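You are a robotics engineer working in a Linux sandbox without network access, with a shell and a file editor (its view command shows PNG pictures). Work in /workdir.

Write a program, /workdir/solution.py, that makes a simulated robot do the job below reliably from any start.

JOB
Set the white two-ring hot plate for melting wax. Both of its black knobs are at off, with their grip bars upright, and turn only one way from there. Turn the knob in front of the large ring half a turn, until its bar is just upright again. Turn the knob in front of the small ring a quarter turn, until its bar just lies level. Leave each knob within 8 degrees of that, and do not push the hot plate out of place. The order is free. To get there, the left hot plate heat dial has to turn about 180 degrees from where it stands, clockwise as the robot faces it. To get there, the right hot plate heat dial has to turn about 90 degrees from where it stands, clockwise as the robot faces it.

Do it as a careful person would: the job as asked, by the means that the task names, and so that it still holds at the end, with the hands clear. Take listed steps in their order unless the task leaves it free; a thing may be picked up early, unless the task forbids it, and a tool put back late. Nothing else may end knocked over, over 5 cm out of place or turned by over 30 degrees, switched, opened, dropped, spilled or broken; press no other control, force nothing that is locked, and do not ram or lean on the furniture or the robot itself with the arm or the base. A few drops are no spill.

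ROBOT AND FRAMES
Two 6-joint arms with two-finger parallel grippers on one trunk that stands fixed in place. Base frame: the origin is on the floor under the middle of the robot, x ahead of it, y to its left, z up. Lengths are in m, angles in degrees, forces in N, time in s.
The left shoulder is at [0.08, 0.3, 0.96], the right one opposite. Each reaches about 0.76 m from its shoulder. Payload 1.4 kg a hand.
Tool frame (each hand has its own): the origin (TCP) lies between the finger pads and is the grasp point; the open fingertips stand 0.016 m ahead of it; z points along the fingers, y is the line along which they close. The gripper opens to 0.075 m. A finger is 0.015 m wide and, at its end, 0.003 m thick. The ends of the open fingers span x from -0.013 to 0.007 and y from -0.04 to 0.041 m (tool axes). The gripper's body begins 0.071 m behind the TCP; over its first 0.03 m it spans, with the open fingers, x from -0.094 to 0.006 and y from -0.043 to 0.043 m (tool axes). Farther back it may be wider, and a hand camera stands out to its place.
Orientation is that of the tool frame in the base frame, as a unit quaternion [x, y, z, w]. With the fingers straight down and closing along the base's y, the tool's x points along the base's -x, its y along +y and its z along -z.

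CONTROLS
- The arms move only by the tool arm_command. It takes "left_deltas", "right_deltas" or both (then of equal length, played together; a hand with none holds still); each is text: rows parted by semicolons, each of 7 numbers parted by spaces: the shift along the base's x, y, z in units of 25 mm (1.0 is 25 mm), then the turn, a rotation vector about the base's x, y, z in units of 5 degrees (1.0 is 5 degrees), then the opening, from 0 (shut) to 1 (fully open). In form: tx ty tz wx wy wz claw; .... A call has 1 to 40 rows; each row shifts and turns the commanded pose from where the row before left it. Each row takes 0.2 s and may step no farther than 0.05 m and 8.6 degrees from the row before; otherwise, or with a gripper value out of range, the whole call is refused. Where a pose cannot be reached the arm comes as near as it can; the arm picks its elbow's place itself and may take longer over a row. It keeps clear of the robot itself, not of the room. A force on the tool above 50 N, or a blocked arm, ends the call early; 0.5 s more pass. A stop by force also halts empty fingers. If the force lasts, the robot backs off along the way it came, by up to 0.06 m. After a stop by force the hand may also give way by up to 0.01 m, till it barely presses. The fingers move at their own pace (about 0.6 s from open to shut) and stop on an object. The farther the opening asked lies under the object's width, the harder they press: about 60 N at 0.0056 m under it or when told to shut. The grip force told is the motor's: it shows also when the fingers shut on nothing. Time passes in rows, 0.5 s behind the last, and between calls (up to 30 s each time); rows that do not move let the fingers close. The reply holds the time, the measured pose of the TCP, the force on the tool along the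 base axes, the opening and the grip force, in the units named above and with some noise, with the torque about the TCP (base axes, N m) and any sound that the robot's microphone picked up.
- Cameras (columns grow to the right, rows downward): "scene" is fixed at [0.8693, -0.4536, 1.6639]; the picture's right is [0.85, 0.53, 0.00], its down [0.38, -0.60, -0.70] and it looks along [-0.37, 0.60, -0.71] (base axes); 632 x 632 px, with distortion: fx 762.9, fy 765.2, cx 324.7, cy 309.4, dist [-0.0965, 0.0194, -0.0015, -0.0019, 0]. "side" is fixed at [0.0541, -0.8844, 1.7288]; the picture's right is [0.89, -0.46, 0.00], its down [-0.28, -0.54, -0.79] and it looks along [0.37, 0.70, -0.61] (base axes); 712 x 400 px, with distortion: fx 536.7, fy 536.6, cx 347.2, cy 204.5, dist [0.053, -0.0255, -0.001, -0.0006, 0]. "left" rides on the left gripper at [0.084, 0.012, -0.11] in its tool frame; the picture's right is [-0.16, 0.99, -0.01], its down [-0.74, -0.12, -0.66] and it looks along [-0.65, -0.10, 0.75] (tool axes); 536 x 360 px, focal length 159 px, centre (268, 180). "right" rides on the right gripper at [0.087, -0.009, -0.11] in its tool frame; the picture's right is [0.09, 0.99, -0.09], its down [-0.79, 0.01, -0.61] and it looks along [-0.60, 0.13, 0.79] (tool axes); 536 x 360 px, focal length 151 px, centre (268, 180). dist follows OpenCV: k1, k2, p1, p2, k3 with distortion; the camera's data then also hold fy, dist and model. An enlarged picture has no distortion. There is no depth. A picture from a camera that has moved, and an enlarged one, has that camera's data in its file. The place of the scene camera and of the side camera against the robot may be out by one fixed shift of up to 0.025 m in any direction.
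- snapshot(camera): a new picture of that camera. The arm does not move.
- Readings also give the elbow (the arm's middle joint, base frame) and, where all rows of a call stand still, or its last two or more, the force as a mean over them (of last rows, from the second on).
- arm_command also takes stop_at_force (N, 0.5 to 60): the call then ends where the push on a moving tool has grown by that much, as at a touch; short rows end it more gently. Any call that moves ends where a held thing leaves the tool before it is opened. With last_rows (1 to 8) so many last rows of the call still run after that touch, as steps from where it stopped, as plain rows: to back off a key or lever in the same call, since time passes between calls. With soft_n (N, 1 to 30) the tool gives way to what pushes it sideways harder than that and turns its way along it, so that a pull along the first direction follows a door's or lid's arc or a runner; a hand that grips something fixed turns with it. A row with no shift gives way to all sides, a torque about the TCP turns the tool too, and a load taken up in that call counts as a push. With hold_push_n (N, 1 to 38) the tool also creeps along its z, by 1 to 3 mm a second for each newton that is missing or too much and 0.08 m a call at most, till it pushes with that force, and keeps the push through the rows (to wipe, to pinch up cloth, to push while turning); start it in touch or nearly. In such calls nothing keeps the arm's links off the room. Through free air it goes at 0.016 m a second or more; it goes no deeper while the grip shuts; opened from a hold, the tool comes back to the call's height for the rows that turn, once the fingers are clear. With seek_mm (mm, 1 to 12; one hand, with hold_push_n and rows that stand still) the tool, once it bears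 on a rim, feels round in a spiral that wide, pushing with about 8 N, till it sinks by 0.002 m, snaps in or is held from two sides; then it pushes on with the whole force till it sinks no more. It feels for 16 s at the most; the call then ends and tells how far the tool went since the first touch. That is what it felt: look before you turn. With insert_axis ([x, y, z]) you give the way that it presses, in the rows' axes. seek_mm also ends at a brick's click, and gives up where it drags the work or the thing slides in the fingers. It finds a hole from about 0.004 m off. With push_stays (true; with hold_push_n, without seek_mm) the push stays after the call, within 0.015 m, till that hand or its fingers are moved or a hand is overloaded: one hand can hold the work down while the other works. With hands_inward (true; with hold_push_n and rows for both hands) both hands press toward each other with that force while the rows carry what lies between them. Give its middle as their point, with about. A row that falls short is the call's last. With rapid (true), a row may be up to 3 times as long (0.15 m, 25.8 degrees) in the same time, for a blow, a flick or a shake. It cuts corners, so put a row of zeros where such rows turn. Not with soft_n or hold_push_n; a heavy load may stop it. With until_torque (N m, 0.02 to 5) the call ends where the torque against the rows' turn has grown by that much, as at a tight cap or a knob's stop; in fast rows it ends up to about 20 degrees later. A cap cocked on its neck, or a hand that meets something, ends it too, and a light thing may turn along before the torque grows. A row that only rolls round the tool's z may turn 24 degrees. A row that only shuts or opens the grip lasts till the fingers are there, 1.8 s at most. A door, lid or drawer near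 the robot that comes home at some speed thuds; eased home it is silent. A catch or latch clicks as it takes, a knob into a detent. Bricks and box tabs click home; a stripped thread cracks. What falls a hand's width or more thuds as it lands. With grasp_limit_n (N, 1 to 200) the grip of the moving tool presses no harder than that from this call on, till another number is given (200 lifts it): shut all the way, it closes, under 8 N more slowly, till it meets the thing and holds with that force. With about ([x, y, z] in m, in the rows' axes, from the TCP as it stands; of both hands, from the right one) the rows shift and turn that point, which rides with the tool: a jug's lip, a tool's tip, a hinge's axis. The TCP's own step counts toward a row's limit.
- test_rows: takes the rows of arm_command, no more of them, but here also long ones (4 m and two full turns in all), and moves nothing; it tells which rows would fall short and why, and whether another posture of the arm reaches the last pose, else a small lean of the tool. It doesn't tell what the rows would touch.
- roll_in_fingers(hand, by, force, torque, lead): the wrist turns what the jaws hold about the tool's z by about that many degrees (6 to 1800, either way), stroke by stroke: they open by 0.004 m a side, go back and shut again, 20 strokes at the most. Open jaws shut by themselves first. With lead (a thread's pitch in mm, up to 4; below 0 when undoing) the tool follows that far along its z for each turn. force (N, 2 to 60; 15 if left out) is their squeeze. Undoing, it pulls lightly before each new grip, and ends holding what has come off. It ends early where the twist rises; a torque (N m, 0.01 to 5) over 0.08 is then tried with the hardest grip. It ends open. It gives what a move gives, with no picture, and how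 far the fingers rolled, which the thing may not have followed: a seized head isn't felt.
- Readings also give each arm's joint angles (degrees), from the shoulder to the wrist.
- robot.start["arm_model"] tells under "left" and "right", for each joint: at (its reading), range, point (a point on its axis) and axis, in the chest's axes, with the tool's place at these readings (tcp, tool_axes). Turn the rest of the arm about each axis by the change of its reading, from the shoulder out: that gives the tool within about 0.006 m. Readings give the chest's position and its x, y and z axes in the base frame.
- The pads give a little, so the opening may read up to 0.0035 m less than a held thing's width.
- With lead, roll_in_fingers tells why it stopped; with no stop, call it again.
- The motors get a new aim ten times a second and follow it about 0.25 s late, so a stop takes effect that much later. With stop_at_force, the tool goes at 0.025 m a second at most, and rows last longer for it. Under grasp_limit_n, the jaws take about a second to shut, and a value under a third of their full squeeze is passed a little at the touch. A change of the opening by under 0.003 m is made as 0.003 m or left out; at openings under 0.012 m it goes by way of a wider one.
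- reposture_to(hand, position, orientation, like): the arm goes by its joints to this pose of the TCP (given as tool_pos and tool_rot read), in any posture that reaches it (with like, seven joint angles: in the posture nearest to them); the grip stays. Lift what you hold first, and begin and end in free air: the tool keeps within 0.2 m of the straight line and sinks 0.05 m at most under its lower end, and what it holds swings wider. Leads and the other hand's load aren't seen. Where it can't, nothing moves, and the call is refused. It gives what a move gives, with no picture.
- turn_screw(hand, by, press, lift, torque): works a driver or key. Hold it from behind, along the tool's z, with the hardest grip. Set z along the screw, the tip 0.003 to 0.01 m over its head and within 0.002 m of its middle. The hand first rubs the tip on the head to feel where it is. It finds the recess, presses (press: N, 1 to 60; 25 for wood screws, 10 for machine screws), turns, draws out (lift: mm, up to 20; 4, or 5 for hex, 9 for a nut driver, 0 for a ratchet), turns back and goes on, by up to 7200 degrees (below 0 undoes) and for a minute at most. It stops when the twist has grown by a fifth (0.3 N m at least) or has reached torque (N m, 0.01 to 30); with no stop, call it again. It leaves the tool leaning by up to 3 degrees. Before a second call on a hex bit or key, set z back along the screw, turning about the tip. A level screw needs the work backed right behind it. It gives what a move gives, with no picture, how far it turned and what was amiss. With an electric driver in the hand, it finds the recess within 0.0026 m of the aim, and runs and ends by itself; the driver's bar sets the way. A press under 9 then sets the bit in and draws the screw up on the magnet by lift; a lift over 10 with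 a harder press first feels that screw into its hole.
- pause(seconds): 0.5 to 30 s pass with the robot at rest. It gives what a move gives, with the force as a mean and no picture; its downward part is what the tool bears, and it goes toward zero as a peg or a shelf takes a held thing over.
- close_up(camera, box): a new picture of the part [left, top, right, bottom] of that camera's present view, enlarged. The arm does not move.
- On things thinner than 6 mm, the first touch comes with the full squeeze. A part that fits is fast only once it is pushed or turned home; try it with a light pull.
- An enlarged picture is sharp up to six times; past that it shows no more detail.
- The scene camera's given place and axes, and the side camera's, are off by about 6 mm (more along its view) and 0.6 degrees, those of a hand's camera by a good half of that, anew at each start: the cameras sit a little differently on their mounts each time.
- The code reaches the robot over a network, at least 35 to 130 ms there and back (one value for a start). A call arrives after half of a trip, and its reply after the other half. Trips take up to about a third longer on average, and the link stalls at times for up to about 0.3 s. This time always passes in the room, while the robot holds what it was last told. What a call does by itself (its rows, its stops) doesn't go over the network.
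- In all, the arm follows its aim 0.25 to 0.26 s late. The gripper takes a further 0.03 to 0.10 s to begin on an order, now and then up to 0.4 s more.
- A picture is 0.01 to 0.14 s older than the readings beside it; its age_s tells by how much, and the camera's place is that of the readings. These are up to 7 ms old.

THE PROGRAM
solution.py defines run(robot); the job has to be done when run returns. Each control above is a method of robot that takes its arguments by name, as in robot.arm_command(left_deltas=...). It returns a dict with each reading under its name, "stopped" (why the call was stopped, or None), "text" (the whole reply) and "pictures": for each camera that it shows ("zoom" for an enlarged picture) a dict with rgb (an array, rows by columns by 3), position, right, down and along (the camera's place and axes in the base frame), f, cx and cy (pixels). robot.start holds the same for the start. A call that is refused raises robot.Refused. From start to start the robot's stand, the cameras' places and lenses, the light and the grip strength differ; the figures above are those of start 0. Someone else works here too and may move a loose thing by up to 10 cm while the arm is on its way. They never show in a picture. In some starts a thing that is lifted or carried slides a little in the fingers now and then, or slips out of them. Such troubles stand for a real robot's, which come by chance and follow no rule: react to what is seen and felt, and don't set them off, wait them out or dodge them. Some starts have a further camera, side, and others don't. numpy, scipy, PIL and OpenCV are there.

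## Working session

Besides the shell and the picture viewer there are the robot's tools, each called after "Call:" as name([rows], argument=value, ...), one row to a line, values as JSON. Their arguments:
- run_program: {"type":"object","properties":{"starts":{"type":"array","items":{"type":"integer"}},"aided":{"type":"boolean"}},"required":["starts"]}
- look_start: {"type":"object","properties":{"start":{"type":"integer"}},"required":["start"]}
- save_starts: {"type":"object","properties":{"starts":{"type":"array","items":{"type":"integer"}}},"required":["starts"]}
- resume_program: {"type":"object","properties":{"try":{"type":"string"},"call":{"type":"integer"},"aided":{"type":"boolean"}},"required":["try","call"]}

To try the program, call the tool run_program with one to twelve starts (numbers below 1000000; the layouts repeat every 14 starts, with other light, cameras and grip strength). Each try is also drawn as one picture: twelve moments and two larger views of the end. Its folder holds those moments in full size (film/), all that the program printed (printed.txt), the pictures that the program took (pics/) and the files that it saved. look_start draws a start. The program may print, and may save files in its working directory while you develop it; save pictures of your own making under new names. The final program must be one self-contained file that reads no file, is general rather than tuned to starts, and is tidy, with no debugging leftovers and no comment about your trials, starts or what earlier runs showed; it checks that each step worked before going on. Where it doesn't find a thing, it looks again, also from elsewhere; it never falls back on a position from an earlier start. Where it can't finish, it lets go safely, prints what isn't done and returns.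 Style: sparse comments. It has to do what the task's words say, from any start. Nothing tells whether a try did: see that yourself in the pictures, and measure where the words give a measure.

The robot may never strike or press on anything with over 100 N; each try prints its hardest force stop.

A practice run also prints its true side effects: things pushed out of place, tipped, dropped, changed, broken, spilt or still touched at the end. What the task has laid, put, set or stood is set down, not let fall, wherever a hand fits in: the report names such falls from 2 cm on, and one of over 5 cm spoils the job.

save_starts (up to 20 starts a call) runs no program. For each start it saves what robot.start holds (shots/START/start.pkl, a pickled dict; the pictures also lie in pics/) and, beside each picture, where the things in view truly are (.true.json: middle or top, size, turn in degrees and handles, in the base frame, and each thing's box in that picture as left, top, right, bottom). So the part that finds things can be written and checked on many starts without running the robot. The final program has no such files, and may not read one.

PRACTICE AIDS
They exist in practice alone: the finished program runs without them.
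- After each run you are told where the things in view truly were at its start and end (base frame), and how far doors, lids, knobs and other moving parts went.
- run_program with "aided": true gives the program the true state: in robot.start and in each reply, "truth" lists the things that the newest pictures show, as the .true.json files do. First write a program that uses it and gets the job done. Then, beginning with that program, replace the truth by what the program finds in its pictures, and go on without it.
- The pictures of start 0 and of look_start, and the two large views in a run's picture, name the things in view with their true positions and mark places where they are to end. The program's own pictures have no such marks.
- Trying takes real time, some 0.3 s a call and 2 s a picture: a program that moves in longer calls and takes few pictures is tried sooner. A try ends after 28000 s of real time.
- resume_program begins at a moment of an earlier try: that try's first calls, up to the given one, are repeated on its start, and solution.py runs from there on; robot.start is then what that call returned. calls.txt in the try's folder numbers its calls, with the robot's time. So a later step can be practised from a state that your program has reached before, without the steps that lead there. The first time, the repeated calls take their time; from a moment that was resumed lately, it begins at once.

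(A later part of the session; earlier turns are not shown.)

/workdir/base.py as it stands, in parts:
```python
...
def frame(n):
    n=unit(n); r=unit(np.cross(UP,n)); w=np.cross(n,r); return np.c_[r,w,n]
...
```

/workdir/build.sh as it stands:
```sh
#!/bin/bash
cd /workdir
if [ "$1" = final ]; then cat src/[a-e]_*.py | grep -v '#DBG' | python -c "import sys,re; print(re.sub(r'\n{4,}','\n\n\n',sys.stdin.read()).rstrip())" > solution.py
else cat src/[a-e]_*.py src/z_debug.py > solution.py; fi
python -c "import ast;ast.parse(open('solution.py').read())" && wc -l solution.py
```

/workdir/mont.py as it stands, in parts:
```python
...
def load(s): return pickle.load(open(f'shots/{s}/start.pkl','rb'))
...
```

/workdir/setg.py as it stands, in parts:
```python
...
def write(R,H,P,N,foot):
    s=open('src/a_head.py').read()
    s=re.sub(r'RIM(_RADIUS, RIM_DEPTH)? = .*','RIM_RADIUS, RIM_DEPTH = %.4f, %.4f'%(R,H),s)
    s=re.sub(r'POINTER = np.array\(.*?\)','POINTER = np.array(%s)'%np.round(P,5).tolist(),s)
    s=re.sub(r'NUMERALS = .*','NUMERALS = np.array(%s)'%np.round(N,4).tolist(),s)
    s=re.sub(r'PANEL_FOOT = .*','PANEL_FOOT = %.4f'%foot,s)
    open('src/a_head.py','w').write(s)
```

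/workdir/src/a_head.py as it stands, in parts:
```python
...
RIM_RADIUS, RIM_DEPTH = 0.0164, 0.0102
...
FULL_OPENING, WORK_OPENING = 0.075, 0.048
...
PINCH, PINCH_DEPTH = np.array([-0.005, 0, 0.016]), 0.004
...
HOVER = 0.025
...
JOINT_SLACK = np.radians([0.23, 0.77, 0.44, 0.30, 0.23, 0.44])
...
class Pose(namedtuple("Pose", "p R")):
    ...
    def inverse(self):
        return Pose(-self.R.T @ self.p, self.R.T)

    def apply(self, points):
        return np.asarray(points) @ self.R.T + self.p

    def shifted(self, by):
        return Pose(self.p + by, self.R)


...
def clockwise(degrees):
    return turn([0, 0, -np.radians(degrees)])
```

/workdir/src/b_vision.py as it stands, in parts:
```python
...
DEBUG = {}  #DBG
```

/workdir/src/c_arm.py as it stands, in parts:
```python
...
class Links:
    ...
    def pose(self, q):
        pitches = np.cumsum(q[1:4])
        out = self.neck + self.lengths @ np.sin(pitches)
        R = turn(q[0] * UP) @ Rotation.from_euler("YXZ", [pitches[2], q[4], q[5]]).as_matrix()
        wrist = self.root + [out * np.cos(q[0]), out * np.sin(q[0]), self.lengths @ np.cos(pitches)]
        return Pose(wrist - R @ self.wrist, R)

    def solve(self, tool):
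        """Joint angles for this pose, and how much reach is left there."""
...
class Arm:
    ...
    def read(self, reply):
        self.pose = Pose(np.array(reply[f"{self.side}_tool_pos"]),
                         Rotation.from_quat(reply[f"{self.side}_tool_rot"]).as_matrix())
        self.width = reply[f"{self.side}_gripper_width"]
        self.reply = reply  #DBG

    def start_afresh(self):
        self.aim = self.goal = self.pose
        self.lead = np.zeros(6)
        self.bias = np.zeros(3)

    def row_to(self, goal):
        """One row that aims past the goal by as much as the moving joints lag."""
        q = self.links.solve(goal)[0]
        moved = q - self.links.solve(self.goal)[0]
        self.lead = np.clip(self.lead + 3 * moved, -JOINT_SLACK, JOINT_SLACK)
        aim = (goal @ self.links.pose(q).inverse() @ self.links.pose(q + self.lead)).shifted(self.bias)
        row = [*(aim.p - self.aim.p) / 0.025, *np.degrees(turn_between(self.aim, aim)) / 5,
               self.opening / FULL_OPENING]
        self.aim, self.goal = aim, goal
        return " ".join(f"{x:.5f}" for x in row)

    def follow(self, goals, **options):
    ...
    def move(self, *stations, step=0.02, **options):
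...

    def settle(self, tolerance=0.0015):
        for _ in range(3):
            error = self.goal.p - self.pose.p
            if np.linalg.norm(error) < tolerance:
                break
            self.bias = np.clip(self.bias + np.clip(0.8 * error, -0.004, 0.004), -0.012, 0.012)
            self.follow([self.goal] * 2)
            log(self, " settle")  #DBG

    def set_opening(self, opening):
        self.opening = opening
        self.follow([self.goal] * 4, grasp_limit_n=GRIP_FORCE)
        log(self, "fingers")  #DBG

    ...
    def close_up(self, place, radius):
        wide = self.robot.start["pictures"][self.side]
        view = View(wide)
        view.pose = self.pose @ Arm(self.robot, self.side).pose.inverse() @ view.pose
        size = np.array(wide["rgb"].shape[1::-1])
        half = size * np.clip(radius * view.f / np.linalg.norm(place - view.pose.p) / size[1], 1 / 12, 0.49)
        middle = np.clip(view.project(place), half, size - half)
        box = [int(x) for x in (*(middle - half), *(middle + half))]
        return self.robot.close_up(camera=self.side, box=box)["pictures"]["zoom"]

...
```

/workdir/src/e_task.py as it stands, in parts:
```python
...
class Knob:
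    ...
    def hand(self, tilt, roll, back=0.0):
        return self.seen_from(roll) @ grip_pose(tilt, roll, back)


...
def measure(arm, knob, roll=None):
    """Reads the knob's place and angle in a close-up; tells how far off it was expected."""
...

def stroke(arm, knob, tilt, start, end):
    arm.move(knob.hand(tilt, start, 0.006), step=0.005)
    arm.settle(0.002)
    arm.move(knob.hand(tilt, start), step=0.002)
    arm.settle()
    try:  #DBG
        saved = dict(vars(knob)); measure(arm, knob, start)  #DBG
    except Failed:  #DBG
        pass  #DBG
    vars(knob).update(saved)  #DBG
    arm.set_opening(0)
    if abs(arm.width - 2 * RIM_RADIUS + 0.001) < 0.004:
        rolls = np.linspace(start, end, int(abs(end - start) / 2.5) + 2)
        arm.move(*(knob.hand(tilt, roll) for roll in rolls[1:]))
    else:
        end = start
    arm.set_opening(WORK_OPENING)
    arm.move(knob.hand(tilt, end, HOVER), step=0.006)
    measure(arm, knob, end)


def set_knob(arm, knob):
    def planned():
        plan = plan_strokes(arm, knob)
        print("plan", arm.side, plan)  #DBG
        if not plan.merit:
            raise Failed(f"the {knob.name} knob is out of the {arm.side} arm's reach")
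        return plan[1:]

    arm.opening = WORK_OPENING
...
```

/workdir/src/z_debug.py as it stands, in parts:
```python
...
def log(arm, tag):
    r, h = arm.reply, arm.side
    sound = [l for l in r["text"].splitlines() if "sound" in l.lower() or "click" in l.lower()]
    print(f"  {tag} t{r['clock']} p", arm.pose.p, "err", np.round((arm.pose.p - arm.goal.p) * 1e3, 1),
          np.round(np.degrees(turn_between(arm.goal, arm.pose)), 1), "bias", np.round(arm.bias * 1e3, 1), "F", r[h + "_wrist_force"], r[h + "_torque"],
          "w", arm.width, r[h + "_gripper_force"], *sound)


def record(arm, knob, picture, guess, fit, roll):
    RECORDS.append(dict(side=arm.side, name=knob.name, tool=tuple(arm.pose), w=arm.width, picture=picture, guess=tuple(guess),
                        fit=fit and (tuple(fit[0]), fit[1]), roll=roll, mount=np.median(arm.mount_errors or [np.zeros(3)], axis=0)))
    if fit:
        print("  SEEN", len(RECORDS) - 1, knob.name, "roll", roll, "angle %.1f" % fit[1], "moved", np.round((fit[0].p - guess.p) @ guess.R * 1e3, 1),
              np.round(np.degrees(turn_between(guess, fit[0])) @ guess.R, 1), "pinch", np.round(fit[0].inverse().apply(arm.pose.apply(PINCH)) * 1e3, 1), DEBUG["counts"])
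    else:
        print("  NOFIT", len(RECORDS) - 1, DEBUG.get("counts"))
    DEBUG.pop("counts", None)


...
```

View /workdir/runs/009_start5/film.png

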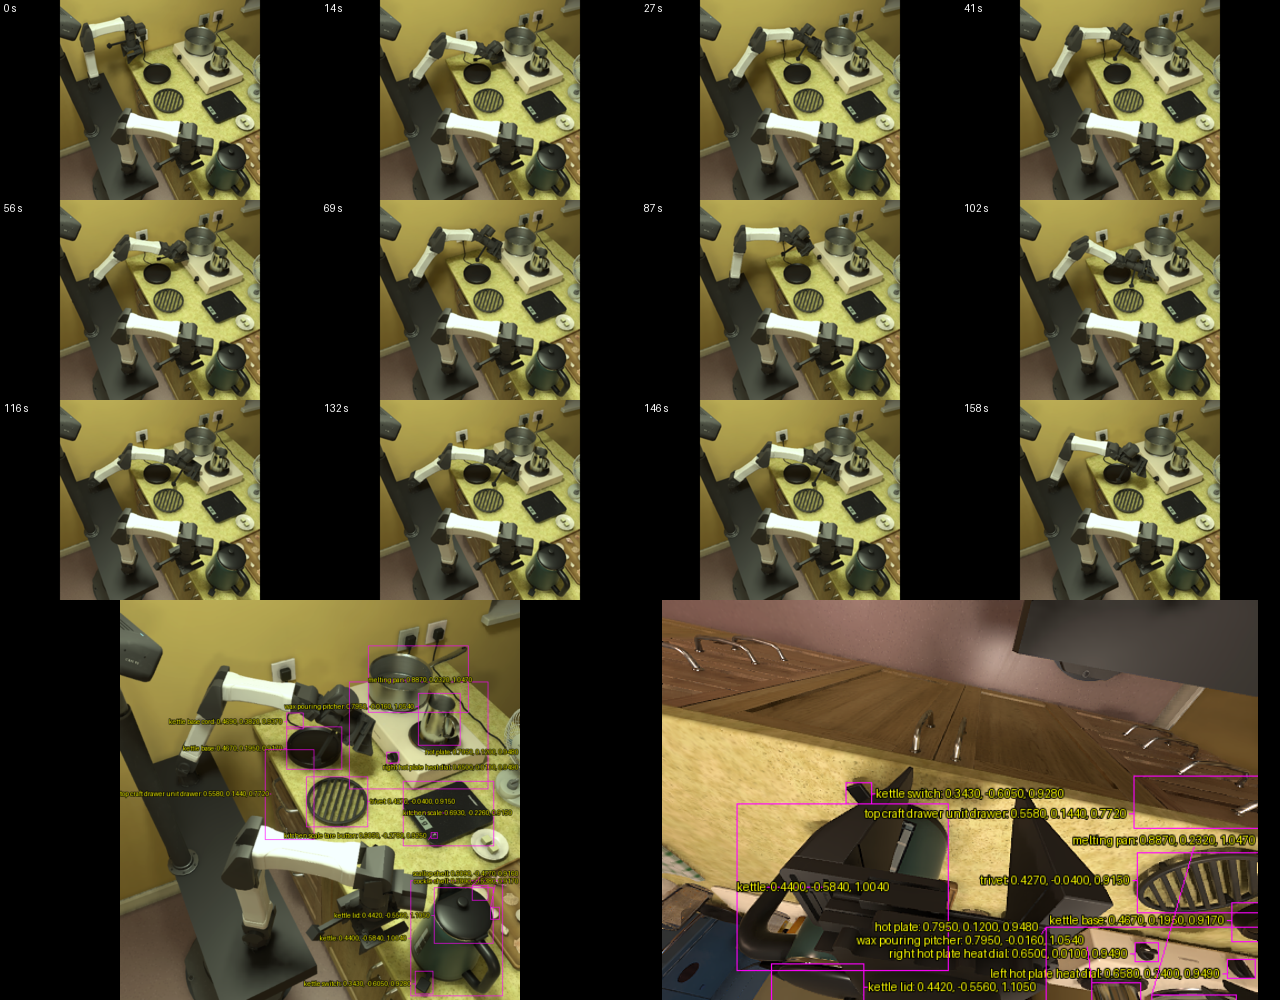

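```bash
cd /workdir && python - <<'E'
s=open('src/c_arm.py').read()
s=s.replace('''        self.lead = np.zeros(6)
        self.bias = np.zeros(3)
''','''        self.lead = np.zeros(6)
        self.slack = np.array([-JOINT_SLACK, JOINT_SLACK])
''').replace("np.clip(self.lead + 3 * moved, -JOINT_SLACK, JOINT_SLACK)","np.clip(self.lead + 3 * moved, *self.slack)")
s=s.replace("aim = (goal @ self.links.pose(q).inverse() @ self.links.pose(q + self.lead)).shifted(self.bias)","aim = goal @ self.links.pose(q).inverse() @ self.links.pose(q + self.lead)")
a=s.index("    def settle("); b=s.index("    def set_opening")
s=s[:a]+'''    def settle(self, tolerance):
        """Works off what is left of the way, and learns each joint's lag from it."""
        for _ in range(3):
            if np.linalg.norm(self.goal.p - self.pose.p) < tolerance:
                break
            error = self.links.solve(self.goal)[0] - self.links.solve(self.pose)[0]
            self.slack += (self.slack == self.lead) * np.clip(0.8 * error, -JOINT_SLACK / 2, JOINT_SLACK / 2)
            self.slack = np.sort(np.clip(self.slack, -3 * JOINT_SLACK, 3 * JOINT_SLACK), axis=0)
            self.lead += 3 * error
            self.follow([self.goal] * 2)
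            log(self, " settle")  #DBG

'''+s[b:]
s=s.replace('''        return self.robot.close_up(camera=self.side, box=box)["pictures"]["zoom"]''','''        reply = self.robot.close_up(camera=self.side, box=box); DEBUG["truth"] = reply.get("truth"); return reply["pictures"]["zoom"]  #DBG
        return self.robot.close_up(camera=self.side, box=box)["pictures"]["zoom"]''')
open('src/c_arm.py','w').write(s)
s=open('src/z_debug.py').read()
s=s.replace('''"bias", np.round(arm.bias * 1e3, 1), ''','''"dq", np.round(np.degrees(arm.links.solve(arm.pose)[0] - arm.links.solve(arm.goal)[0]), 2), "lead", np.round(np.degrees(arm.lead), 2), ''')
s=s.replace('''def record(arm, knob, picture, guess, fit, roll):
''','''def record(arm, knob, picture, guess, fit, roll):
    truth = next((t for t in DEBUG.get("truth") or [] if t["name"].startswith(knob.name + " hot plate")), None)
''').replace("roll=roll, mount","roll=roll, truth=truth, mount")
open('src/z_debug.py','w').write(s)
s=open('src/e_task.py').read()
a=s.index("def stroke("); b=s.index("def set_knob")
s=s[:a]+'''def straddle(arm, knob, tilt, roll):
    """Brings the open fingertips beside the rim; tells whether they are seen to be there."""
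    arm.move(knob.hand(tilt, roll, 0.005), step=0.005)
    arm.settle(0.003)
    for _ in range(4):
        arm.move(knob.hand(tilt, roll), step=0.002)
        arm.settle(0.002)
        measure(arm, knob, roll)
        error = (knob.frame.inverse().apply(arm.pose.apply(PINCH)) - [0, 0, PINCH_DEPTH]) @ clockwise(roll)
        if (abs(error) < [0.003, 0.003, 0.002]).all():
            return True
    return False


def stroke(arm, knob, tilt, start, end):
    roll = start
    if straddle(arm, knob, tilt, start):
        arm.set_opening(0)
        if abs(arm.width - 2 * RIM_RADIUS) < 0.004:
            rolls = np.linspace(start, end, int(abs(end - start) / 2.5) + 2)
            arm.move(*(knob.hand(tilt, r) for r in rolls[1:]))
            roll = end
        arm.set_opening(WORK_OPENING)
    arm.move(knob.hand(tilt, roll, HOVER), step=0.006)
    measure(arm, knob, roll)


'''+s[b:]
open('src/e_task.py','w').write(s)
E
./build.sh; python - <<'E'
import json
print([t for t in json.load(open('/workdir/shots/0/pics/000_scene.true.json'))['things']][0])
E
```

```text
696 solution.py
{'name': 'left hot plate heat dial', 'centre': [0.756, 0.195, 0.955], 'handles': [[0.757, 0.195, 0.954]], 'moves': 'turns', 'axis': [-0.98, 0.1, 0.18], 'pivot': [0.766, 0.194, 0.953], 'now': 210.0, 'shut_open': [210.0, 0.0], 'box': [501, 351, 532, 382]}
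```

Call:
run_program(starts=[0,9,1], aided=true)

```text
start 0: the program ran to its end; ended at 305 s after 246 calls; force stops 0; side effects: none; picture: runs/010_start0/film.png
truly, at the start (base frame, m): left hot plate heat dial middle [0.756, 0.195, 0.955], turned to 210.0 degrees (shut 210.0, open 0.0); right hot plate heat dial middle [0.732, -0.033, 0.955], turned to 210.0 degrees (shut 210.0, open 0.0); trivet middle [0.499, -0.165, 0.92], turned -135.0 degrees; kettle base cord middle [0.578, 0.35, 0.942]; kettle base middle [0.563, 0.163, 0.923], turned -96.0 degrees; kettle base plug middle [0.588, 0.402, 1.061], turned -6.0 degrees; kettle middle [0.481, -0.612, 1.009], turned -96.0 degrees; kitchen scale tare button middle [0.667, -0.318, 0.93], slid to -0.0 (shut 0.0, open 0.002); kettle lid middle [0.485, -0.584, 1.11], turned to -0.0 degrees (shut 0.0, open 82.0); left glassware cupboard door middle [0.404, -0.334, 0.492], turned to 0.0 degrees (shut 0.0, open 94.0); top craft drawer unit drawer middle [0.649, 0.106, 0.777], slid to 0.0 (shut 0.0, open 0.475); cockle shell middle [0.649, -0.576, 0.923], turned -80.0 degrees
truly, at the end (base frame, m): left hot plate heat dial middle [0.756, 0.195, 0.955], turned to 31.0 degrees (shut 210.0, open 0.0); right hot plate heat dial middle [0.732, -0.033, 0.955], turned to 120.3 degrees (shut 210.0, open 0.0); trivet middle [0.499, -0.165, 0.92], turned -135.0 degrees; kettle base plug middle [0.588, 0.402, 1.061], turned -6.0 degrees; kettle base middle [0.556, 0.163, 0.923], turned -97.0 degrees; kettle base cord middle [0.575, 0.35, 0.942]; wax pouring pitcher middle [0.875, -0.069, 1.06], turned -96.0 degrees; kitchen scale middle [0.758, -0.272, 0.92], turned -96.0 degrees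; hot plate middle [0.884, 0.066, 0.954], turned -96.0 degrees; top craft drawer unit drawer middle [0.649, 0.106, 0.777], slid to 0.0 (shut 0.0, open 0.475); kitchen scale tare button middle [0.667, -0.318, 0.93], slid to -0.0 (shut 0.0, open 0.002); melting pan middle [0.984, 0.172, 1.053], turned -6.0 degrees; cube of soft wax middle [0.784, -0.406, 0.924]; small dish middle [0.783, -0.421, 0.92], turned -96.0 degrees; second craft drawer unit drawer middle [0.649, 0.106, 0.625], slid to 0.0 (shut 0.0, open 0.475); cube of soft wax middle [0.781, -0.437, 0.924]
truly, parts that move: left hot plate heat dial turns from 210 (shut) to 0 (open) degrees: 210 at the start, 31 to 210 on the way, 31 at the end; right hot plate heat dial turns from 210 (shut) to 0 (open) degrees: 210 at the start, 120.3 to 210 on the way, 120.3 at the end; kitchen scale tare button slides from 0 (shut) to 2 (open) mm: -0 at the start, -0 to -0 on the way, -0 at the end; kettle lid turns from 0 (shut) to 82 (open) degrees: -0 at the start, -0 to -0 on the way, -0 at the end; left glassware cupboard door turns from 0 (shut) to 94 (open) degrees: 0 at the start, 0 to 0 on the way, 0 at the end; top craft drawer unit drawer slides from 0 (shut) to 475 (open) mm: 0 at the start, 0 to 0 on the way, 0 at the end; second craft drawer unit drawer slides from 0 (shut) to 475 (open) mm: 0 at the start, 0 to 0 on the way, 0 at the end; desk fan speed dial turns from 0 (shut) to 120 (open) degrees: 0 at the start, 0 to 0 on the way, 0 at the end
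] [0.06, -0.06, -0.02] w 0.0478 0.0
   settle t289.6 p [ 0.6986 -0.0374  0.9739] err [0.4 0.4 0.4] [ 0.1 -0.3  0. ] dq [ 0.03  0.01  0.11 -0.4   0.02  0.  ] lead [ 0.07  0.66 -0.23  0.35 -0.08 -0.4 ] F [-7.7, -2.9, -0.6] [0.04, -0.05, -0.01] w 0.0478 0.0
  SEEN 64 right roll 55.0 angle 80.9 moved [-0.1 -1.1 -0.8] [-0.7 -0.  -0.2] pinch [-0.4  1.3 29.5] (40, 23, 20, 6)
  move t291.6 p [ 0.7192 -0.0402  0.9694] err [ 0.7 -1.3  0.5] [-0.2 -0.2 -0.2] dq [-0.05 -0.05 -0.   -0.02  0.28 -0.19] lead [-0.45  0.66 -0.23  0.35 -0.49 -0.14] F [-10.1, -2.0, -1.1] [0.0, -0.09, -0.08] w 0.0478 0.1
  move t293.0 p [ 0.7228 -0.0408  0.9681] err [-0.6 -1.6  0.2] [-0.2 -0.2 -0.2] dq [-0.04 -0.69  1.31 -0.7   0.28 -0.19] lead [-0.45  0.66 -0.23  0.35 -0.49 -0.36] F [-9.2, -2.1, 0.0] [-0.04, -0.07, -0.08] w 0.0478 0.1
  SEEN 65 right roll 55.0 angle 80.3 moved [ 4.7  0.5 -1.7] [ 0.2 -0.1 -0.1] pinch [-3.  -0.3  6.2] (38, 23, 21, 6)
  move t294.6 p [ 0.7247 -0.0447  0.9694] err [-0.1 -0.7  1.6] [-0.3 -0.2 -0.1] dq [-0.   -0.24  0.1   0.08  0.2  -0.25] lead [-0.45 -0.19  0.44 -0.21 -0.49 -0.4 ] F [3.0, 1.5, 0.7] [-0.01, 0.03, -0.02] w 0.0478 0.0
  SEEN 66 right roll 55.0 angle 80.0 moved [-0.   0.8  0.3] [ 0.3 -0.2  0. ] pinch [0.7 0.8 4. ] (34, 23, 21, 6)
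  fingers t296.9 p [ 0.7245 -0.0443  0.9684] err [-0.3 -0.3  0.6] [ 0.  -0.3  0.3] dq [-0.09 -0.29  0.66 -0.66 -0.35 -0.22] lead [-0.45 -0.19  0.44 -0.21 -0.49 -0.4 ] F [3.9, 1.9, 1.2] [-0.04, 0.04, -0.07] w 0.0335 21.5
  move t298.5 p [ 0.7231 -0.0451  0.9685] err [-0.9 -0.2 -0. ] [-0.6 -0.2  0.6] dq [-0.08 -0.08 -0.02  0.21 -0.43 -0.84] lead [-0.45 -1.14  0.44 -0.21 -0.49  0.44] F [4.4, 1.3, -1.7] [0.0, -0.3, 0.09] w 0.0335 21.9
  fingers t300.0 p [ 0.7232 -0.0453  0.9693] err [-0.8 -0.4  0.8] [-0.1  0.   0.4] dq [-0.11 -0.16  0.07  0.16 -0.43 -0.24] lead [-0.45 -1.14  0.44 -0.21 -0.49  0.44] F [5.0, 1.4, -0.2] [-0.08, -0.06, -0.01] w 0.0485 0.1
  move t301.8 p [ 0.6991 -0.0432  0.9729] err [-0.3  0.1 -0.2] [0.2 0.2 0.3] dq [-0.09  0.08 -0.13  0.17 -0.47  0.11] lead [ 0.1  -1.14  0.44 -0.21  0.24  0.44] F [6.4, 2.0, 0.1] [-0.02, 0.06, 0.03] w 0.0485 0.1
  SEEN 67 right roll 64.46603681480518 angle 89.6 moved [-4.2 -0.2  2. ] [0.1 0.3 0.2] pinch [ 3.9 -0.1 27.3] (38, 23, 15, 7)
STROKE right asked 9.5 got 8.7 -> 89.6
  move t305.4 p [ 0.6196 -0.0422  1.0506] err [0.2 1.1 2.5] [ 0.3 -0.5 -0.1] dq [ 0.15 -0.13  0.15 -0.61  0.21  0.17] lead [ 0.1  -1.14  0.44  0.35  0.24  0.44] F [3.9, 0.4, 0.5] [-0.01, -0.09, 0.07] w 0.0485 0.1

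start 9: the program ran to its end; ended at 161 s after 105 calls; force stops 0; side effects: none; picture: runs/010_start9/film.png
truly, at the start (base frame, m): left hot plate heat dial middle [0.687, 0.247, 0.947], turned to 210.0 degrees (shut 210.0, open 0.0); right hot plate heat dial middle [0.683, 0.017, 0.947], turned to 210.0 degrees (shut 210.0, open 0.0); kettle base cord middle [0.497, 0.386, 0.935]; kettle base middle [0.498, 0.198, 0.915], turned -91.0 degrees; trivet middle [0.503, -0.122, 0.913], turned -140.0 degrees; kettle base plug middle [0.502, 0.438, 1.054], turned -1.0 degrees; kettle switch middle [0.387, -0.603, 0.926], turned to -0.0 degrees (shut 0.0, open 14.0); kettle middle [0.484, -0.581, 1.002], turned -91.0 degrees; top craft drawer unit drawer middle [0.589, 0.149, 0.77], slid to 0.0 (shut 0.0, open 0.475); kitchen scale tare button middle [0.653, -0.265, 0.923], slid to -0.0 (shut 0.0, open 0.002); kettle lid middle [0.485, -0.553, 1.103], turned to -0.0 degrees (shut 0.0, open 82.0); scallop shell middle [0.653, -0.461, 0.914], turned -87.0 degrees; left glassware cupboard door middle [0.383, -0.311, 0.485], turned to 0.0 degrees (shut 0.0, open 94.0); cockle shell middle [0.643, -0.531, 0.915], turned -75.0 degrees; second craft drawer unit drawer middle [0.589, 0.149, 0.618], slid to 0.0 (shut 0.0, open 0.475); whelk shell middle [0.716, -0.46, 0.92], turned -52.0 degrees
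truly, at the end (base frame, m): left hot plate heat dial middle [0.687, 0.247, 0.947], turned to 28.9 degrees (shut 210.0, open 0.0); right hot plate heat dial middle [0.683, 0.017, 0.947], turned to 120.6 degrees (shut 210.0, open 0.0); trivet middle [0.503, -0.122, 0.913], turned -140.0 degrees; kettle base middle [0.498, 0.198, 0.915], turned -91.0 degrees; wax pouring pitcher middle [0.829, -0.006, 1.052], turned -91.0 degrees; hot plate middle [0.826, 0.13, 0.946], turned -91.0 degrees; top craft drawer unit drawer middle [0.589, 0.149, 0.77], slid to 0.0 (shut 0.0, open 0.475); kitchen scale middle [0.741, -0.212, 0.913], turned -92.0 degrees; kettle switch middle [0.387, -0.603, 0.926], turned to -0.0 degrees (shut 0.0, open 14.0); kitchen scale tare button middle [0.653, -0.265, 0.923], slid to -0.0 (shut 0.0, open 0.002); kettle middle [0.484, -0.581, 1.002], turned -91.0 degrees; melting pan middle [0.917, 0.243, 1.046], turned -1.0 degrees; kettle lid middle [0.485, -0.553, 1.103], turned to -0.0 degrees (shut 0.0, open 82.0); scallop shell middle [0.653, -0.461, 0.914], turned -87.0 degrees; kettle base cord middle [0.497, 0.386, 0.935]; left glassware cupboard door middle [0.383, -0.311, 0.485], turned to 0.0 degrees (shut 0.0, open 94.0)
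truly, parts that move: left hot plate heat dial turns from 210 (shut) to 0 (open) degrees: 210 at the start, 28.9 to 210 on the way, 28.9 at the end; right hot plate heat dial turns from 210 (shut) to 0 (open) degrees: 210 at the start, 120.6 to 210 on the way, 120.6 at the end; kettle switch turns from 0 (shut) to 14 (open) degrees: -0 at the start, -0 to -0 on the way, -0 at the end; top craft drawer unit drawer slides from 0 (shut) to 475 (open) mm: 0 at the start, 0 to 0 on the way, 0 at the end; kitchen scale tare button slides from 0 (shut) to 2 (open) mm: -0 at the start, -0 to -0 on the way, -0 at the end; kettle lid turns from 0 (shut) to 82 (open) degrees: -0 at the start, -0 to -0 on the way, -0 at the end; left glassware cupboard door turns from 0 (shut) to 94 (open) degrees: 0 at the start, 0 to 0 on the way, 0 at the end; second craft drawer unit drawer slides from 0 (shut) to 475 (open) mm: 0 at the start, 0 to 0 on the way, 0 at the end
err [2.  1.4 0.9] [ 0.4 -0.4  0.2] dq [ 0.09  0.13 -0.38  0.09 -0.31  0.37] lead [ 0.35 -1.41  0.73 -0.82  0.17 -0.27] F [6.7, -2.4, -1.0] [0.04, 0.03, 0.04] w 0.0484 0.1
  SEEN 26 right roll -60.0 angle 58.7 moved [ 0.9  1.9 -0.1] [ 1.4  0.5 -0.4] pinch [-2.6  0.1 27.3] (39, 23, 13, 8)
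  move t143.2 p [0.6732 0.0242 0.9623] err [2.2 1.2 2.1] [-0.1 -0.1  0.3] dq [ 0.15  0.19 -0.72  0.41 -0.08 -0.13] lead [ 0.35  0.53 -0.23  0.   -0.12  0.15] F [-6.4, 1.3, -0.3] [-0.03, -0.02, 0.0] w 0.0484 0.1
   settle t144.2 p [0.672  0.0218 0.9621] err [ 1.  -1.2  1.9] [ 0.  -0.1  0.1] dq [-0.11  0.16 -0.66  0.39 -0.17 -0.01] lead [-0.09 -0.05  0.73 -0.82  0.13  0.26] F [4.9, -0.9, 0.9] [-0.04, 0.03, 0.04] w 0.0484 0.0
  move t145.6 p [0.6755 0.0221 0.9614] err [-0.4 -0.6  1.9] [-0.1 -0.1 -0.3] dq [ 0.02 -0.08 -0.21  0.22  0.35  0.07] lead [ 0.24  0.37 -0.01 -0.15  0.17  0.26] F [-4.5, 1.1, -0.2] [-0.05, 0.0, -0.02] w 0.0484 0.2
   settle t146.6 p [0.6752 0.0218 0.9598] err [-0.7 -0.9  0.3] [-0.1 -0.  -0.5] dq [ 0.01  0.04 -0.08  0.03  0.47  0.12] lead [ 0.19  0.44  0.61 -0.81 -0.05  0.05] F [-3.8, 0.9, 1.1] [-0.01, -0.01, 0.04] w 0.0484 0.0
  SEEN 27 right roll -60.0 angle 58.3 moved [-1.1 -1.8  0.1] [ 0.1 -0.2 -0.2] pinch [2.2 2.  4.6] (39, 23, 18, 6)
  fingers t149.1 p [0.6753 0.0227 0.9578] err [-0.6 -0.  -1.7] [ 0.2  0.3 -0.3] dq [ 0.04  0.14 -0.21  0.48  0.27  0.17] lead [ 0.19  0.44  0.61 -0.81 -0.05  0.05] F [-0.8, 0.4, 1.5] [0.08, 0.17, 0.09] w 0.0332 22.3
  move t152.5 p [0.6754 0.0174 0.9583] err [ 0.4 -0.6 -1.2] [-0.7  0.2  0. ] dq [ 0.12  0.11  0.19 -0.36  0.48 -0.59] lead [-0.12  0.44  0.16 -0.3  -0.05  0.2 ] F [-9.2, 4.1, 0.2] [-0.08, 0.04, 0.01] w 0.0332 22.1 heard: click
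  fingers t155.3 p [0.676  0.0177 0.9597] err [ 1.  -0.3  0.2] [-1.1  0.1 -0.1] dq [ 0.26  0.08  0.1  -0.45  0.85 -0.67] lead [-0.12  0.44  0.16 -0.3  -0.05  0.2 ] F [0.7, -0.1, 0.0] [-0.06, -0.09, 0.01] w 0.0482 0.1
  move t157.1 p [0.6526 0.0199 0.9643] err [2.3 0.8 1.4] [-0.3  0.1 -0.1] dq [ 0.27  0.54 -1.22  0.65  0.45 -0.04] lead [-0.12 -1.41  0.73 -0.82 -0.05 -0.27] F [8.0, -2.8, 0.1] [0.05, 0.04, -0.04] w 0.0482 0.0
  SEEN 28 right roll -30.0 angle 89.5 moved [ 1.3  1.7 -0.6] [-1.3 -0.1  0.5] pinch [-2.1 -0.6 27.5] (40, 23, 18, 7)
STROKE right asked 30.0 got 30.9 -> 89.5
  move t160.8 p [0.571  0.0189 1.0406] err [ 0.7 -0.2  2.7] [-0.3 -0.4  0.1] dq [ 0.01 -0.15 -0.02 -0.3  -0.06 -0.15] lead [-0.12 -1.41  0.47 -0.3  -0.05 -0.27] F [5.8, -2.4, 1.1] [0.03, 0.0, -0.06] w 0.0482 0.1

start 1: the program ran to its end; ended at 140 s after 91 calls; force stops 0; side effects: none; picture: runs/010_start1/film.png
truly, at the start (base frame, m): left hot plate heat dial middle [0.649, 0.398, 0.961], turned to 210.0 degrees (shut 210.0, open 0.0); right hot plate heat dial middle [0.667, 0.168, 0.961], turned to 210.0 degrees (shut 210.0, open 0.0); kettle switch middle [0.431, -0.477, 0.94], turned to -0.0 degrees (shut 0.0, open 14.0); kettle base cord middle [0.446, 0.518, 0.949]; kettle base plug middle [0.447, 0.571, 1.068], turned 4.0 degrees; kettle middle [0.525, -0.446, 1.016], turned -86.0 degrees; kettle base middle [0.465, 0.331, 0.929], turned -86.0 degrees; kitchen scale tare button middle [0.616, -0.143, 0.937], slid to -0.0 (shut 0.0, open 0.002); cockle shell middle [0.679, -0.381, 0.929], turned -70.0 degrees; whelk shell middle [0.683, -0.428, 0.931], turned 69.0 degrees; left glassware cupboard door middle [0.399, -0.187, 0.499], turned to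 0.0 degrees (shut 0.0, open 94.0); trivet middle [0.448, 0.102, 0.927], turned -49.0 degrees; scallop shell middle [0.703, -0.478, 0.927], turned -130.0 degrees; whelk shell middle [0.745, -0.313, 0.933], turned -46.0 degrees; top craft drawer unit drawer middle [0.561, 0.291, 0.784], slid to 0.0 (shut 0.0, open 0.475); kitchen scale middle [0.687, -0.07, 0.927], turned -77.0 degrees
truly, at the end (base frame, m): left hot plate heat dial middle [0.649, 0.398, 0.961], turned to 27.4 degrees (shut 210.0, open 0.0); right hot plate heat dial middle [0.667, 0.168, 0.961], turned to 119.2 degrees (shut 210.0, open 0.0); trivet middle [0.448, 0.102, 0.927], turned -49.0 degrees; kettle switch middle [0.431, -0.477, 0.94], turned to -0.0 degrees (shut 0.0, open 14.0); kettle base middle [0.465, 0.331, 0.929], turned -86.0 degrees; wax pouring pitcher middle [0.815, 0.159, 1.066], turned -86.0 degrees; kettle middle [0.525, -0.446, 1.016], turned -86.0 degrees; hot plate middle [0.799, 0.294, 0.96], turned -86.0 degrees; top craft drawer unit drawer middle [0.561, 0.291, 0.784], slid to 0.0 (shut 0.0, open 0.475); kitchen scale middle [0.687, -0.07, 0.927], turned -77.0 degrees; kitchen scale tare button middle [0.616, -0.143, 0.937], slid to -0.0 (shut 0.0, open 0.002); melting pan middle [0.878, 0.415, 1.059], turned 4.0 degrees; scallop shell middle [0.682, -0.32, 0.928], turned -82.0 degrees; cockle shell middle [0.679, -0.381, 0.929], turned -70.0 degrees; kettle base cord middle [0.446, 0.518, 0.949]; whelk shell middle [0.683, -0.428, 0.931], turned 69.0 degrees
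truly, parts that move: left hot plate heat dial turns from 210 (shut) to 0 (open) degrees: 210 at the start, 27.4 to 210 on the way, 27.4 at the end; right hot plate heat dial turns from 210 (shut) to 0 (open) degrees: 210 at the start, 119.2 to 210 on the way, 119.2 at the end; kettle switch turns from 0 (shut) to 14 (open) degrees: -0 at the start, -0 to -0 on the way, -0 at the end; kitchen scale tare button slides from 0 (shut) to 2 (open) mm: -0 at the start, -0 to -0 on the way, -0 at the end; left glassware cupboard door turns from 0 (shut) to 94 (open) degrees: 0 at the start, 0 to 0 on the way, 0 at the end; top craft drawer unit drawer slides from 0 (shut) to 475 (open) mm: 0 at the start, 0 to 0 on the way, 0 at the end; second craft drawer unit drawer slides from 0 (shut) to 475 (open) mm: 0 at the start, 0 to 0 on the way, 0 at the end; desk fan speed dial turns from 0 (shut) to 120 (open) degrees: 0 at the start, 0 to 0 on the way, 0 at the end
e t122.6 p [0.6389 0.1626 0.9727] err [ 1.6 -0.1 -1.1] [ 0.  -0.2 -0. ] dq [ 0.03  0.29 -0.15 -0.33 -0.01  0.13] lead [-0.11 -0.96  0.57 -0.67 -0.25 -0.45] F [7.0, -1.9, 2.1] [0.03, 0.09, -0.06] w 0.048 0.1
  SEEN 20 right roll 10.0 angle 70.0 moved [ 0.6  1.5 -0.1] [-0.  -0.1  0. ] pinch [-0.3 -2.3 27.3] (44, 23, 24, 8)
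STROKE right asked 65.0 got 70.3 -> 70.0
  move t124.6 p [0.6391 0.1642 0.9744] err [ 1.4 -0.4 -0.1] [0.2 0.3 0.1] dq [-0.05  0.7  -1.32  0.94 -0.16 -0.03] lead [ 0.29 -0.96  0.57 -0.67  0.39 -0.45] F [7.4, -2.4, 1.8] [0.04, 0.05, 0.0] w 0.048 0.1
  SEEN 21 right roll -9.995051735156196 angle 69.9 moved [-2.3  0.5 -0.8] [ 0.2 -0.   0.1] pinch [ 2.9 -0.4 28.5] (41, 23, 27, 8)
  move t126.6 p [0.6587 0.1668 0.9731] err [ 0.7 -1.9  1.6] [-0.1 -0.   0.2] dq [-0.2   0.36 -0.99  0.64 -0.25 -0.36] lead [ 0.29  0.48 -0.31  0.45  0.39 -0.08] F [-7.6, 1.4, -1.3] [-0.01, -0.04, 0.03] w 0.048 0.0
  move t128.0 p [0.6629 0.1687 0.9718] err [-0.  -0.4  1.1] [-0.1  0.2  0.2] dq [-0.04  0.31 -0.93  0.88 -0.06 -0.29] lead [ 0.29  0.48 -0.31  0.45  0.39 -0.08] F [-7.8, 1.3, -2.6] [-0.01, 0.0, 0.04] w 0.048 0.0
  SEEN 22 right roll -9.995051735156196 angle 69.6 moved [ 0.1 -0.9  0.2] [ 0.3  0.1 -0.1] pinch [0.2 1.9 4.1] (43, 23, 23, 6)
  fingers t130.4 p [0.6623 0.169  0.9696] err [-0.6 -0.1 -1.1] [-0.   0.7 -0.2] dq [ 0.05  0.59 -1.23  1.36  0.27 -0.  ] lead [ 0.29  0.48 -0.31  0.45  0.39 -0.08] F [-2.0, 0.3, 0.0] [0.03, 0.05, -0.05] w 0.0331 22.0
  move t132.8 p [0.6614 0.1642 0.9707] err [-0.5  0.2  0.6] [ 0.3  0.6 -0.4] dq [ 0.03  0.57 -1.45  1.34  0.23  0.44] lead [-0.11  0.48 -0.31  0.45 -0.25 -0.08] F [5.2, -0.8, 2.2] [-0.05, 0.22, -0.11] w 0.0331 22.1
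  fingers t134.3 p [0.6614 0.1645 0.971 ] err [-0.5  0.5  0.9] [ 0.3  0.7 -0.3] dq [ 0.07  0.84 -2.11  1.9   0.24  0.3 ] lead [-0.11  0.48 -0.31  0.45 -0.25 -0.08] F [-4.9, 3.4, -1.5] [0.0, 0.07, -0.06] w 0.0484 0.1
  move t136.1 p [0.6391 0.1606 0.9731] err [ 1.8 -1.3 -0.9] [-0.1 -0.  -0. ] dq [-0.04  0.64 -0.91  0.26  0.06 -0.08] lead [-0.11 -0.96  0.57 -0.67 -0.25 -0.45] F [6.5, -2.0, 1.8] [0.02, 0.06, -0.05] w 0.0484 0.0
  SEEN 23 right roll 9.995051735156196 angle 90.2 moved [-0.1  1.4 -0. ] [-0.6 -0.1  0. ] pinch [ 1.6 -2.3 27.1] (39, 23, 23, 8)
STROKE right asked 20.0 got 20.3 -> 90.2
  move t139.7 p [0.5586 0.1618 1.0488] err [ 1.3 -0.1 -0.2] [ 0.1  0.2 -0. ] dq [ 0.04  0.49 -0.74  0.4  -0.    0.11] lead [-0.11 -0.96 -0.31  0.45 -0.25 -0.45] F [1.6, 0.7, -1.2] [-0.05, -0.04, -0.07] w 0.0484 0.1
```

```bash
cd /workdir && grep -E "SEEN|STROKE|mount|plan|look|NOFIT" runs/010_start0/printed.txt | sed -E 's/([0-9]\.[0-9]{4})[0-9]+/\1/g' | cut -c1-130 | head -85
```

```text
look left [0.7463 0.1977 0.9339] (array([0.7685, 0.1938, 0.9265]), 0.2475) (25, 23, 31, 8)
look right [ 0.7463 -0.0322  0.9257] (array([ 0.7557, -0.0474,  0.9225]), -4.0) (25, 23, 31, 8)
plan left Plan(merit=0.0006, tilt=23, first=50, last=75)
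  SEEN 0 left roll None angle 0.0 moved [-7.  15.6 -4.5] [-0.8  1.3 -0.5] pinch [  5.5  15.9 100.7] (41, 23, 24, 8)
plan left Plan(merit=0.0004, tilt=20, first=55, last=75)
  SEEN 1 left roll None angle 0.2 moved [-0.   2.4  0.4] [-0.4  0.5 -0.1] pinch [-1.1  4.3 53.9] (27, 23, 14, 8)
  mount True [-3.4997 -2.52    0.7921] [0.92 0.72]
  SEEN 2 left roll 55 angle 0.7 moved [ 3.   0.1 -0.1] [-0.8  0.   0.2] pinch [-4.3 -0.4 29.3] (27, 21, 18, 6)
plan left Plan(merit=0.0003, tilt=18, first=55, last=80)
  mount True [-3.8721 -2.7701  1.1033] [0.76 0.8 ]
  SEEN 3 left roll 80 angle 0.4 moved [ 4.7 -0.5 -2.1] [ 1.5 -1.  -0.7] pinch [-3.6  1.5 30.8] (26, 23, 10, 6)
  mount True [-3.4731 -2.5876  1.0892] [0.72 0.88]
  SEEN 4 left roll 80 angle -0.0 moved [-0.1  0.2 -0.3] [-0.2  0.5  0.1] pinch [-0.6 -1.5 28.3] (25, 23, 10, 6)
  mount True [-3.7657 -2.5479  0.7304] [1.   0.72]
  SEEN 5 left roll 55.0 angle 0.9 moved [2.9 0.1 1.1] [-1.2  0.4  0.5] pinch [-2.1  1.  28.6] (25, 21, 21, 7)
  mount True [-3.6668 -2.9712  0.8864] [0.92 1.  ]
  SEEN 6 left roll 55.0 angle -0.5 moved [-4.5  2.1  0.7] [ 0.2  0.8 -0.1] pinch [ 3.7 -2.2  3.7] (27, 23, 16, 5)
  SEEN 7 left roll 55.0 angle -0.0 moved [ 0.3 -0.   0.1] [ 0.3 -0.1  0. ] pinch [-1.  -1.1  4.4] (26, 23, 16, 5)
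  SEEN 8 left roll 80.0 angle 23.5 moved [ 4.  -1.5 -0.1] [ 1.3 -1.1 -0.4] pinch [-4.5 -1.8 29. ] (25, 23, 11, 6)
STROKE left asked 25.0 got 22.5 -> 23.5
  SEEN 9 left roll 55.0 angle 25.1 moved [ 1.2 -1.5 -1.1] [-2.1  0.4  0.5] pinch [-1.2  1.  29.9] (26, 23, 21, 6)
  SEEN 10 left roll 55.0 angle 23.4 moved [-1.5  2.   2.1] [ 1.   0.8 -0.1] pinch [ 1.1 -1.8  2.6] (29, 23, 17, 4)
  SEEN 11 left roll 80.0 angle 46.6 moved [ 1.7 -2.  -2.1] [ 1.2 -1.5 -0.4] pinch [-1.5  0.6 31.3] (30, 23, 10, 6)
STROKE left asked 25.0 got 21.5 -> 46.6
  SEEN 12 left roll 55.0 angle 47.9 moved [ 2.1 -2.2 -2.3] [-2.7  1.4  0.4] pinch [-4.4 -0.7 30.7] (29, 23, 18, 7)
  SEEN 13 left roll 55.0 angle 47.0 moved [-0.8  2.9  3.1] [ 1.4 -0.3  0.1] pinch [ 0.6 -3.3  2.5] (30, 23, 15, 4)
  SEEN 14 left roll 55.0 angle 47.2 moved [-0.4 -1.9 -2.8] [-0.4 -0.  -0.1] pinch [-0.4  0.7  7.2] (29, 23, 19, 6)
  SEEN 15 left roll 55.0 angle 47.2 moved [-0.6  0.7  1.3] [-0.   0.1 -0. ] pinch [ 0.2 -0.7  2.7] (29, 23, 18, 5)
  SEEN 16 left roll 80.0 angle 68.9 moved [ 1.5 -2.  -1.8] [ 1.6 -0.4 -0.3] pinch [-2.5 -3.2 30.8] (28, 23, 15, 6)
STROKE left asked 25.0 got 20.9 -> 68.9
  SEEN 17 left roll 55.0 angle 70.8 moved [ 1.2 -1.8 -1.2] [-2.3 -0.1  0.4] pinch [-1.4 -0.9 29.2] (29, 23, 19, 7)
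  SEEN 18 left roll 55.0 angle 69.6 moved [-1.7  2.5  2. ] [ 0.6  0.4 -0.3] pinch [ 0.6 -4.4  2.8] (30, 23, 14, 3)
  SEEN 19 left roll 55.0 angle 69.7 moved [ 1.1  0.2 -1.6] [0.1 0.3 0.2] pinch [-1.3 -1.   5.9] (31, 23, 17, 3)
  SEEN 20 left roll 80.0 angle 91.2 moved [ 0.7 -2.5 -0.2] [ 1.8 -1.6 -0.4] pinch [-0.5  1.4 27.7] (29, 23, 9, 6)
STROKE left asked 25.0 got 20.4 -> 91.2
  SEEN 21 left roll 55.0 angle 92.6 moved [ 1.  -3.2  0. ] [-2.1  1.4  0.4] pinch [-1.7  3.8 29.1] (29, 23, 21, 6)
  SEEN 22 left roll 55.0 angle 90.0 moved [-1.3  3.   1.4] [ 0.3 -0.3 -0.2] pinch [ 1.5 -4.   2.3] (30, 23, 15, 5)
  SEEN 23 left roll 55.0 angle 90.2 moved [ 0.6 -0.6 -0.7] [0.5 0.3 0.2] pinch [0.1 0.6 5.1] (28, 23, 19, 5)
  SEEN 24 left roll 80.0 angle 112.9 moved [ 0.9 -2.4 -1.4] [ 0.8 -0.8 -0.5] pinch [-1.7  3.4 31.1] (29, 23, 10, 7)
STROKE left asked 25.0 got 20.3 -> 112.9
  SEEN 25 left roll 55.0 angle 114.1 moved [ 0.6 -2.2 -0.8] [-1.9  0.7  0.5] pinch [-2.4  0.3 30.5] (27, 23, 19, 7)
  SEEN 26 left roll 55.0 angle 112.8 moved [-0.4  2.9  2.1] [ 0.7 -0.  -0.1] pinch [ 0.7 -2.1  3. ] (27, 23, 16, 4)
  SEEN 27 left roll 80.0 angle 139.0 moved [ 0.4 -2.9 -1.3] [ 1.2 -0.8 -0.1] pinch [-0.7  2.8 29.7] (29, 23, 9, 7)
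STROKE left asked 25.0 got 24.9 -> 139.0
  SEEN 28 left roll 55.0 angle 139.7 moved [ 0.3 -2.8 -2.1] [-1.7  0.6  0.2] pinch [-2.1  2.4 31.2] (28, 23, 21, 6)
  SEEN 29 left roll 55.0 angle 139.1 moved [-0.3  2.3  2.4] [ 0.7  0.3 -0. ] pinch [ 0.2 -0.5  1.8] (26, 23, 18, 5)
  SEEN 30 left roll 55.0 angle 139.3 moved [ 1.7 -0.2 -1.2] [-0.4 -0.1 -0.1] pinch [-1.6 -1.7  5.2] (24, 23, 16, 5)
  SEEN 31 left roll 80.0 angle 161.9 moved [-1.4 -1.9 -1.7] [ 1.  -0.9 -0.2] pinch [-0.2  3.1 30.4] (29, 23, 9, 7)
STROKE left asked 25.0 got 22.1 -> 161.9
  SEEN 32 left roll 55.0 angle 162.7 moved [-1.  -2.2 -1.1] [-1.2  0.8  0.3] pinch [ 1.4  2.1 30.8] (27, 23, 20, 8)
  SEEN 33 left roll 55.0 angle 162.7 moved [-2.5  2.9  2.4] [ 0.3  0.4 -0. ] pinch [ 3.4 -1.6  2.1] (26, 23, 18, 5)
  SEEN 34 left roll 55.0 angle 161.8 moved [ 3.9 -1.6 -1.4] [-0.  -0.3 -0. ] pinch [-4.2  1.6  5.8] (23, 23, 19, 5)
  SEEN 35 left roll 55.0 angle 162.0 moved [0.8 0.2 0.6] [-0.2 -0.1 -0.1] pinch [-1.2 -1.3  3.6] (23, 23, 16, 5)
  SEEN 36 left roll 73.1309 angle 178.2 moved [-1.3 -1.5 -1.4] [ 1.  -0.5 -0.1] pinch [ 2.1 -0.7 29.3] (28, 23, 9, 6)
STROKE left asked 18.1 got 15.5 -> 178.2
look left [0.7662 0.2085 0.9521] (array([0.7151, 0.1885, 0.9663]), 182.0) None
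look right [ 0.7662 -0.0198  0.9238] (array([ 0.7458, -0.02  ,  0.9333]), -0.1380) (24, 18, 31, 8)
plan right Plan(merit=0.0007, tilt=30, first=55, last=75)
  SEEN 37 right roll None angle -0.3 moved [11.1 27.5  4.7] [2.4 3.4 0.9] pinch [-18.5   8.8  90.5] (30, 23, 17, 4)
plan right Plan(merit=0.0007, tilt=28, first=50, last=75)
  SEEN 38 right roll None angle 0.8 moved [2.  1.  3.2] [-0.9 -1.3  0.3] pinch [ 0.5  4.4 50.9] (41, 23, 22, 6)
  mount True [-4.2423 -1.6052 -0.9819] [0.76 0.8 ]
  SEEN 39 right roll 50 angle 0.5 moved [ 2.   0.3 -0.8] [-0.8 -0.  -0.4] pinch [-2.8 -2.3 29.5] (43, 23, 20, 6)
plan right Plan(merit=0.0007, tilt=30, first=55, last=75)
  mount False [-4.2807 -1.2104 -1.2615] [0.56 0.8 ]
  SEEN 40 right roll 75 angle 0.3 moved [5.2 1.3 0.4] [1.6 0.5 0.6] pinch [-5.2 -1.6 28. ] (36, 23, 8, 7)
  mount False [-3.9812 -1.3098 -1.2169] [0.72 0.76]
  SEEN 41 right roll 75 angle 0.6 moved [-0.2  0.5  0.8] [-0.1 -0.5  0.2] pinch [ 1.   1.5 29.1] (42, 23, 11, 6)
  mount True [-4.0789 -1.4587 -1.3812] [1.   0.84]
  SEEN 42 right roll 55.0 angle 0.0 moved [ 2.6 -0.1 -1.5] [-1.  -0.2 -0.7] pinch [-1.1 -2.4 30.5] (42, 23, 21, 6)
  mount True [-4.1845 -1.6073 -1.367 ] [0.92 1.  ]
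  SEEN 43 right roll 55.0 angle 0.2 moved [ 1.7  0.6 -0.6] [-0.  -0.1 -0.1] pinch [-1.4 -2.1  4.8] (39, 23, 21, 6)
  mount False [-4.1557 -1.5855 -0.6334] [0.68 0.72]
  SEEN 44 right roll 75.0 angle 20.7 moved [-4.3 -0.7  2.1] [1.3 0.3 0.7] pinch [ 3.8  1.7 25.6] (39, 23, 10, 7)
STROKE right asked 20.0 got 20.7 -> 20.7
  mount True [-4.1553 -1.39   -0.9222] [0.76 0.8 ]
  SEEN 45 right roll 55.0 angle 19.8 moved [-4.3 -0.6  2. ] [-1.1 -0.1 -0.6] pinch [ 3.6 -0.8 25.5] (43, 23, 19, 7)
  mount True [-4.0435 -1.2385 -0.9062] [0.76 0.84]
  SEEN 46 right roll 55.0 angle 20.2 moved [-0.3 -0.1 -0.5] [-0.   0.1 -0.1] pinch [-0.3 -2.6 28.9] (43, 23, 21, 7)
  SEEN 47 right roll 55.0 angle 20.2 moved [ 4.6  0.6 -1.5] [-0.2  0.2  0.1] pinch [-5.1 -2.4  4.6] (40, 23, 21, 6)
  SEEN 48 right roll 55.0 angle 19.8 moved [-0.   0.9 -0.1] [ 0.3 -0.7 -0.1] pinch [-0.1 -2.1  4.3] (39, 23, 21, 5)
  SEEN 49 right roll 75.0 angle 41.0 moved [-4.7 -1.6  1.6] [1.  0.6 0.6] pinch [ 3.2  3.  28.6] (40, 23, 10, 6)
STROKE right asked 20.0 got 20.7 -> 41.0
  SEEN 50 right roll 55.0 angle 40.2 moved [-4.7 -1.1  2.3] [-1.1 -0.2 -0.6] pinch [ 4.6 -1.5 27.7] (41, 23, 19, 8)
  SEEN 51 right roll 55.0 angle 40.8 moved [-0.3 -0.3 -0.1] [ 0.1 -0.1  0.1] pinch [ 1.5  0.4 28.2] (42, 23, 21, 6)
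```

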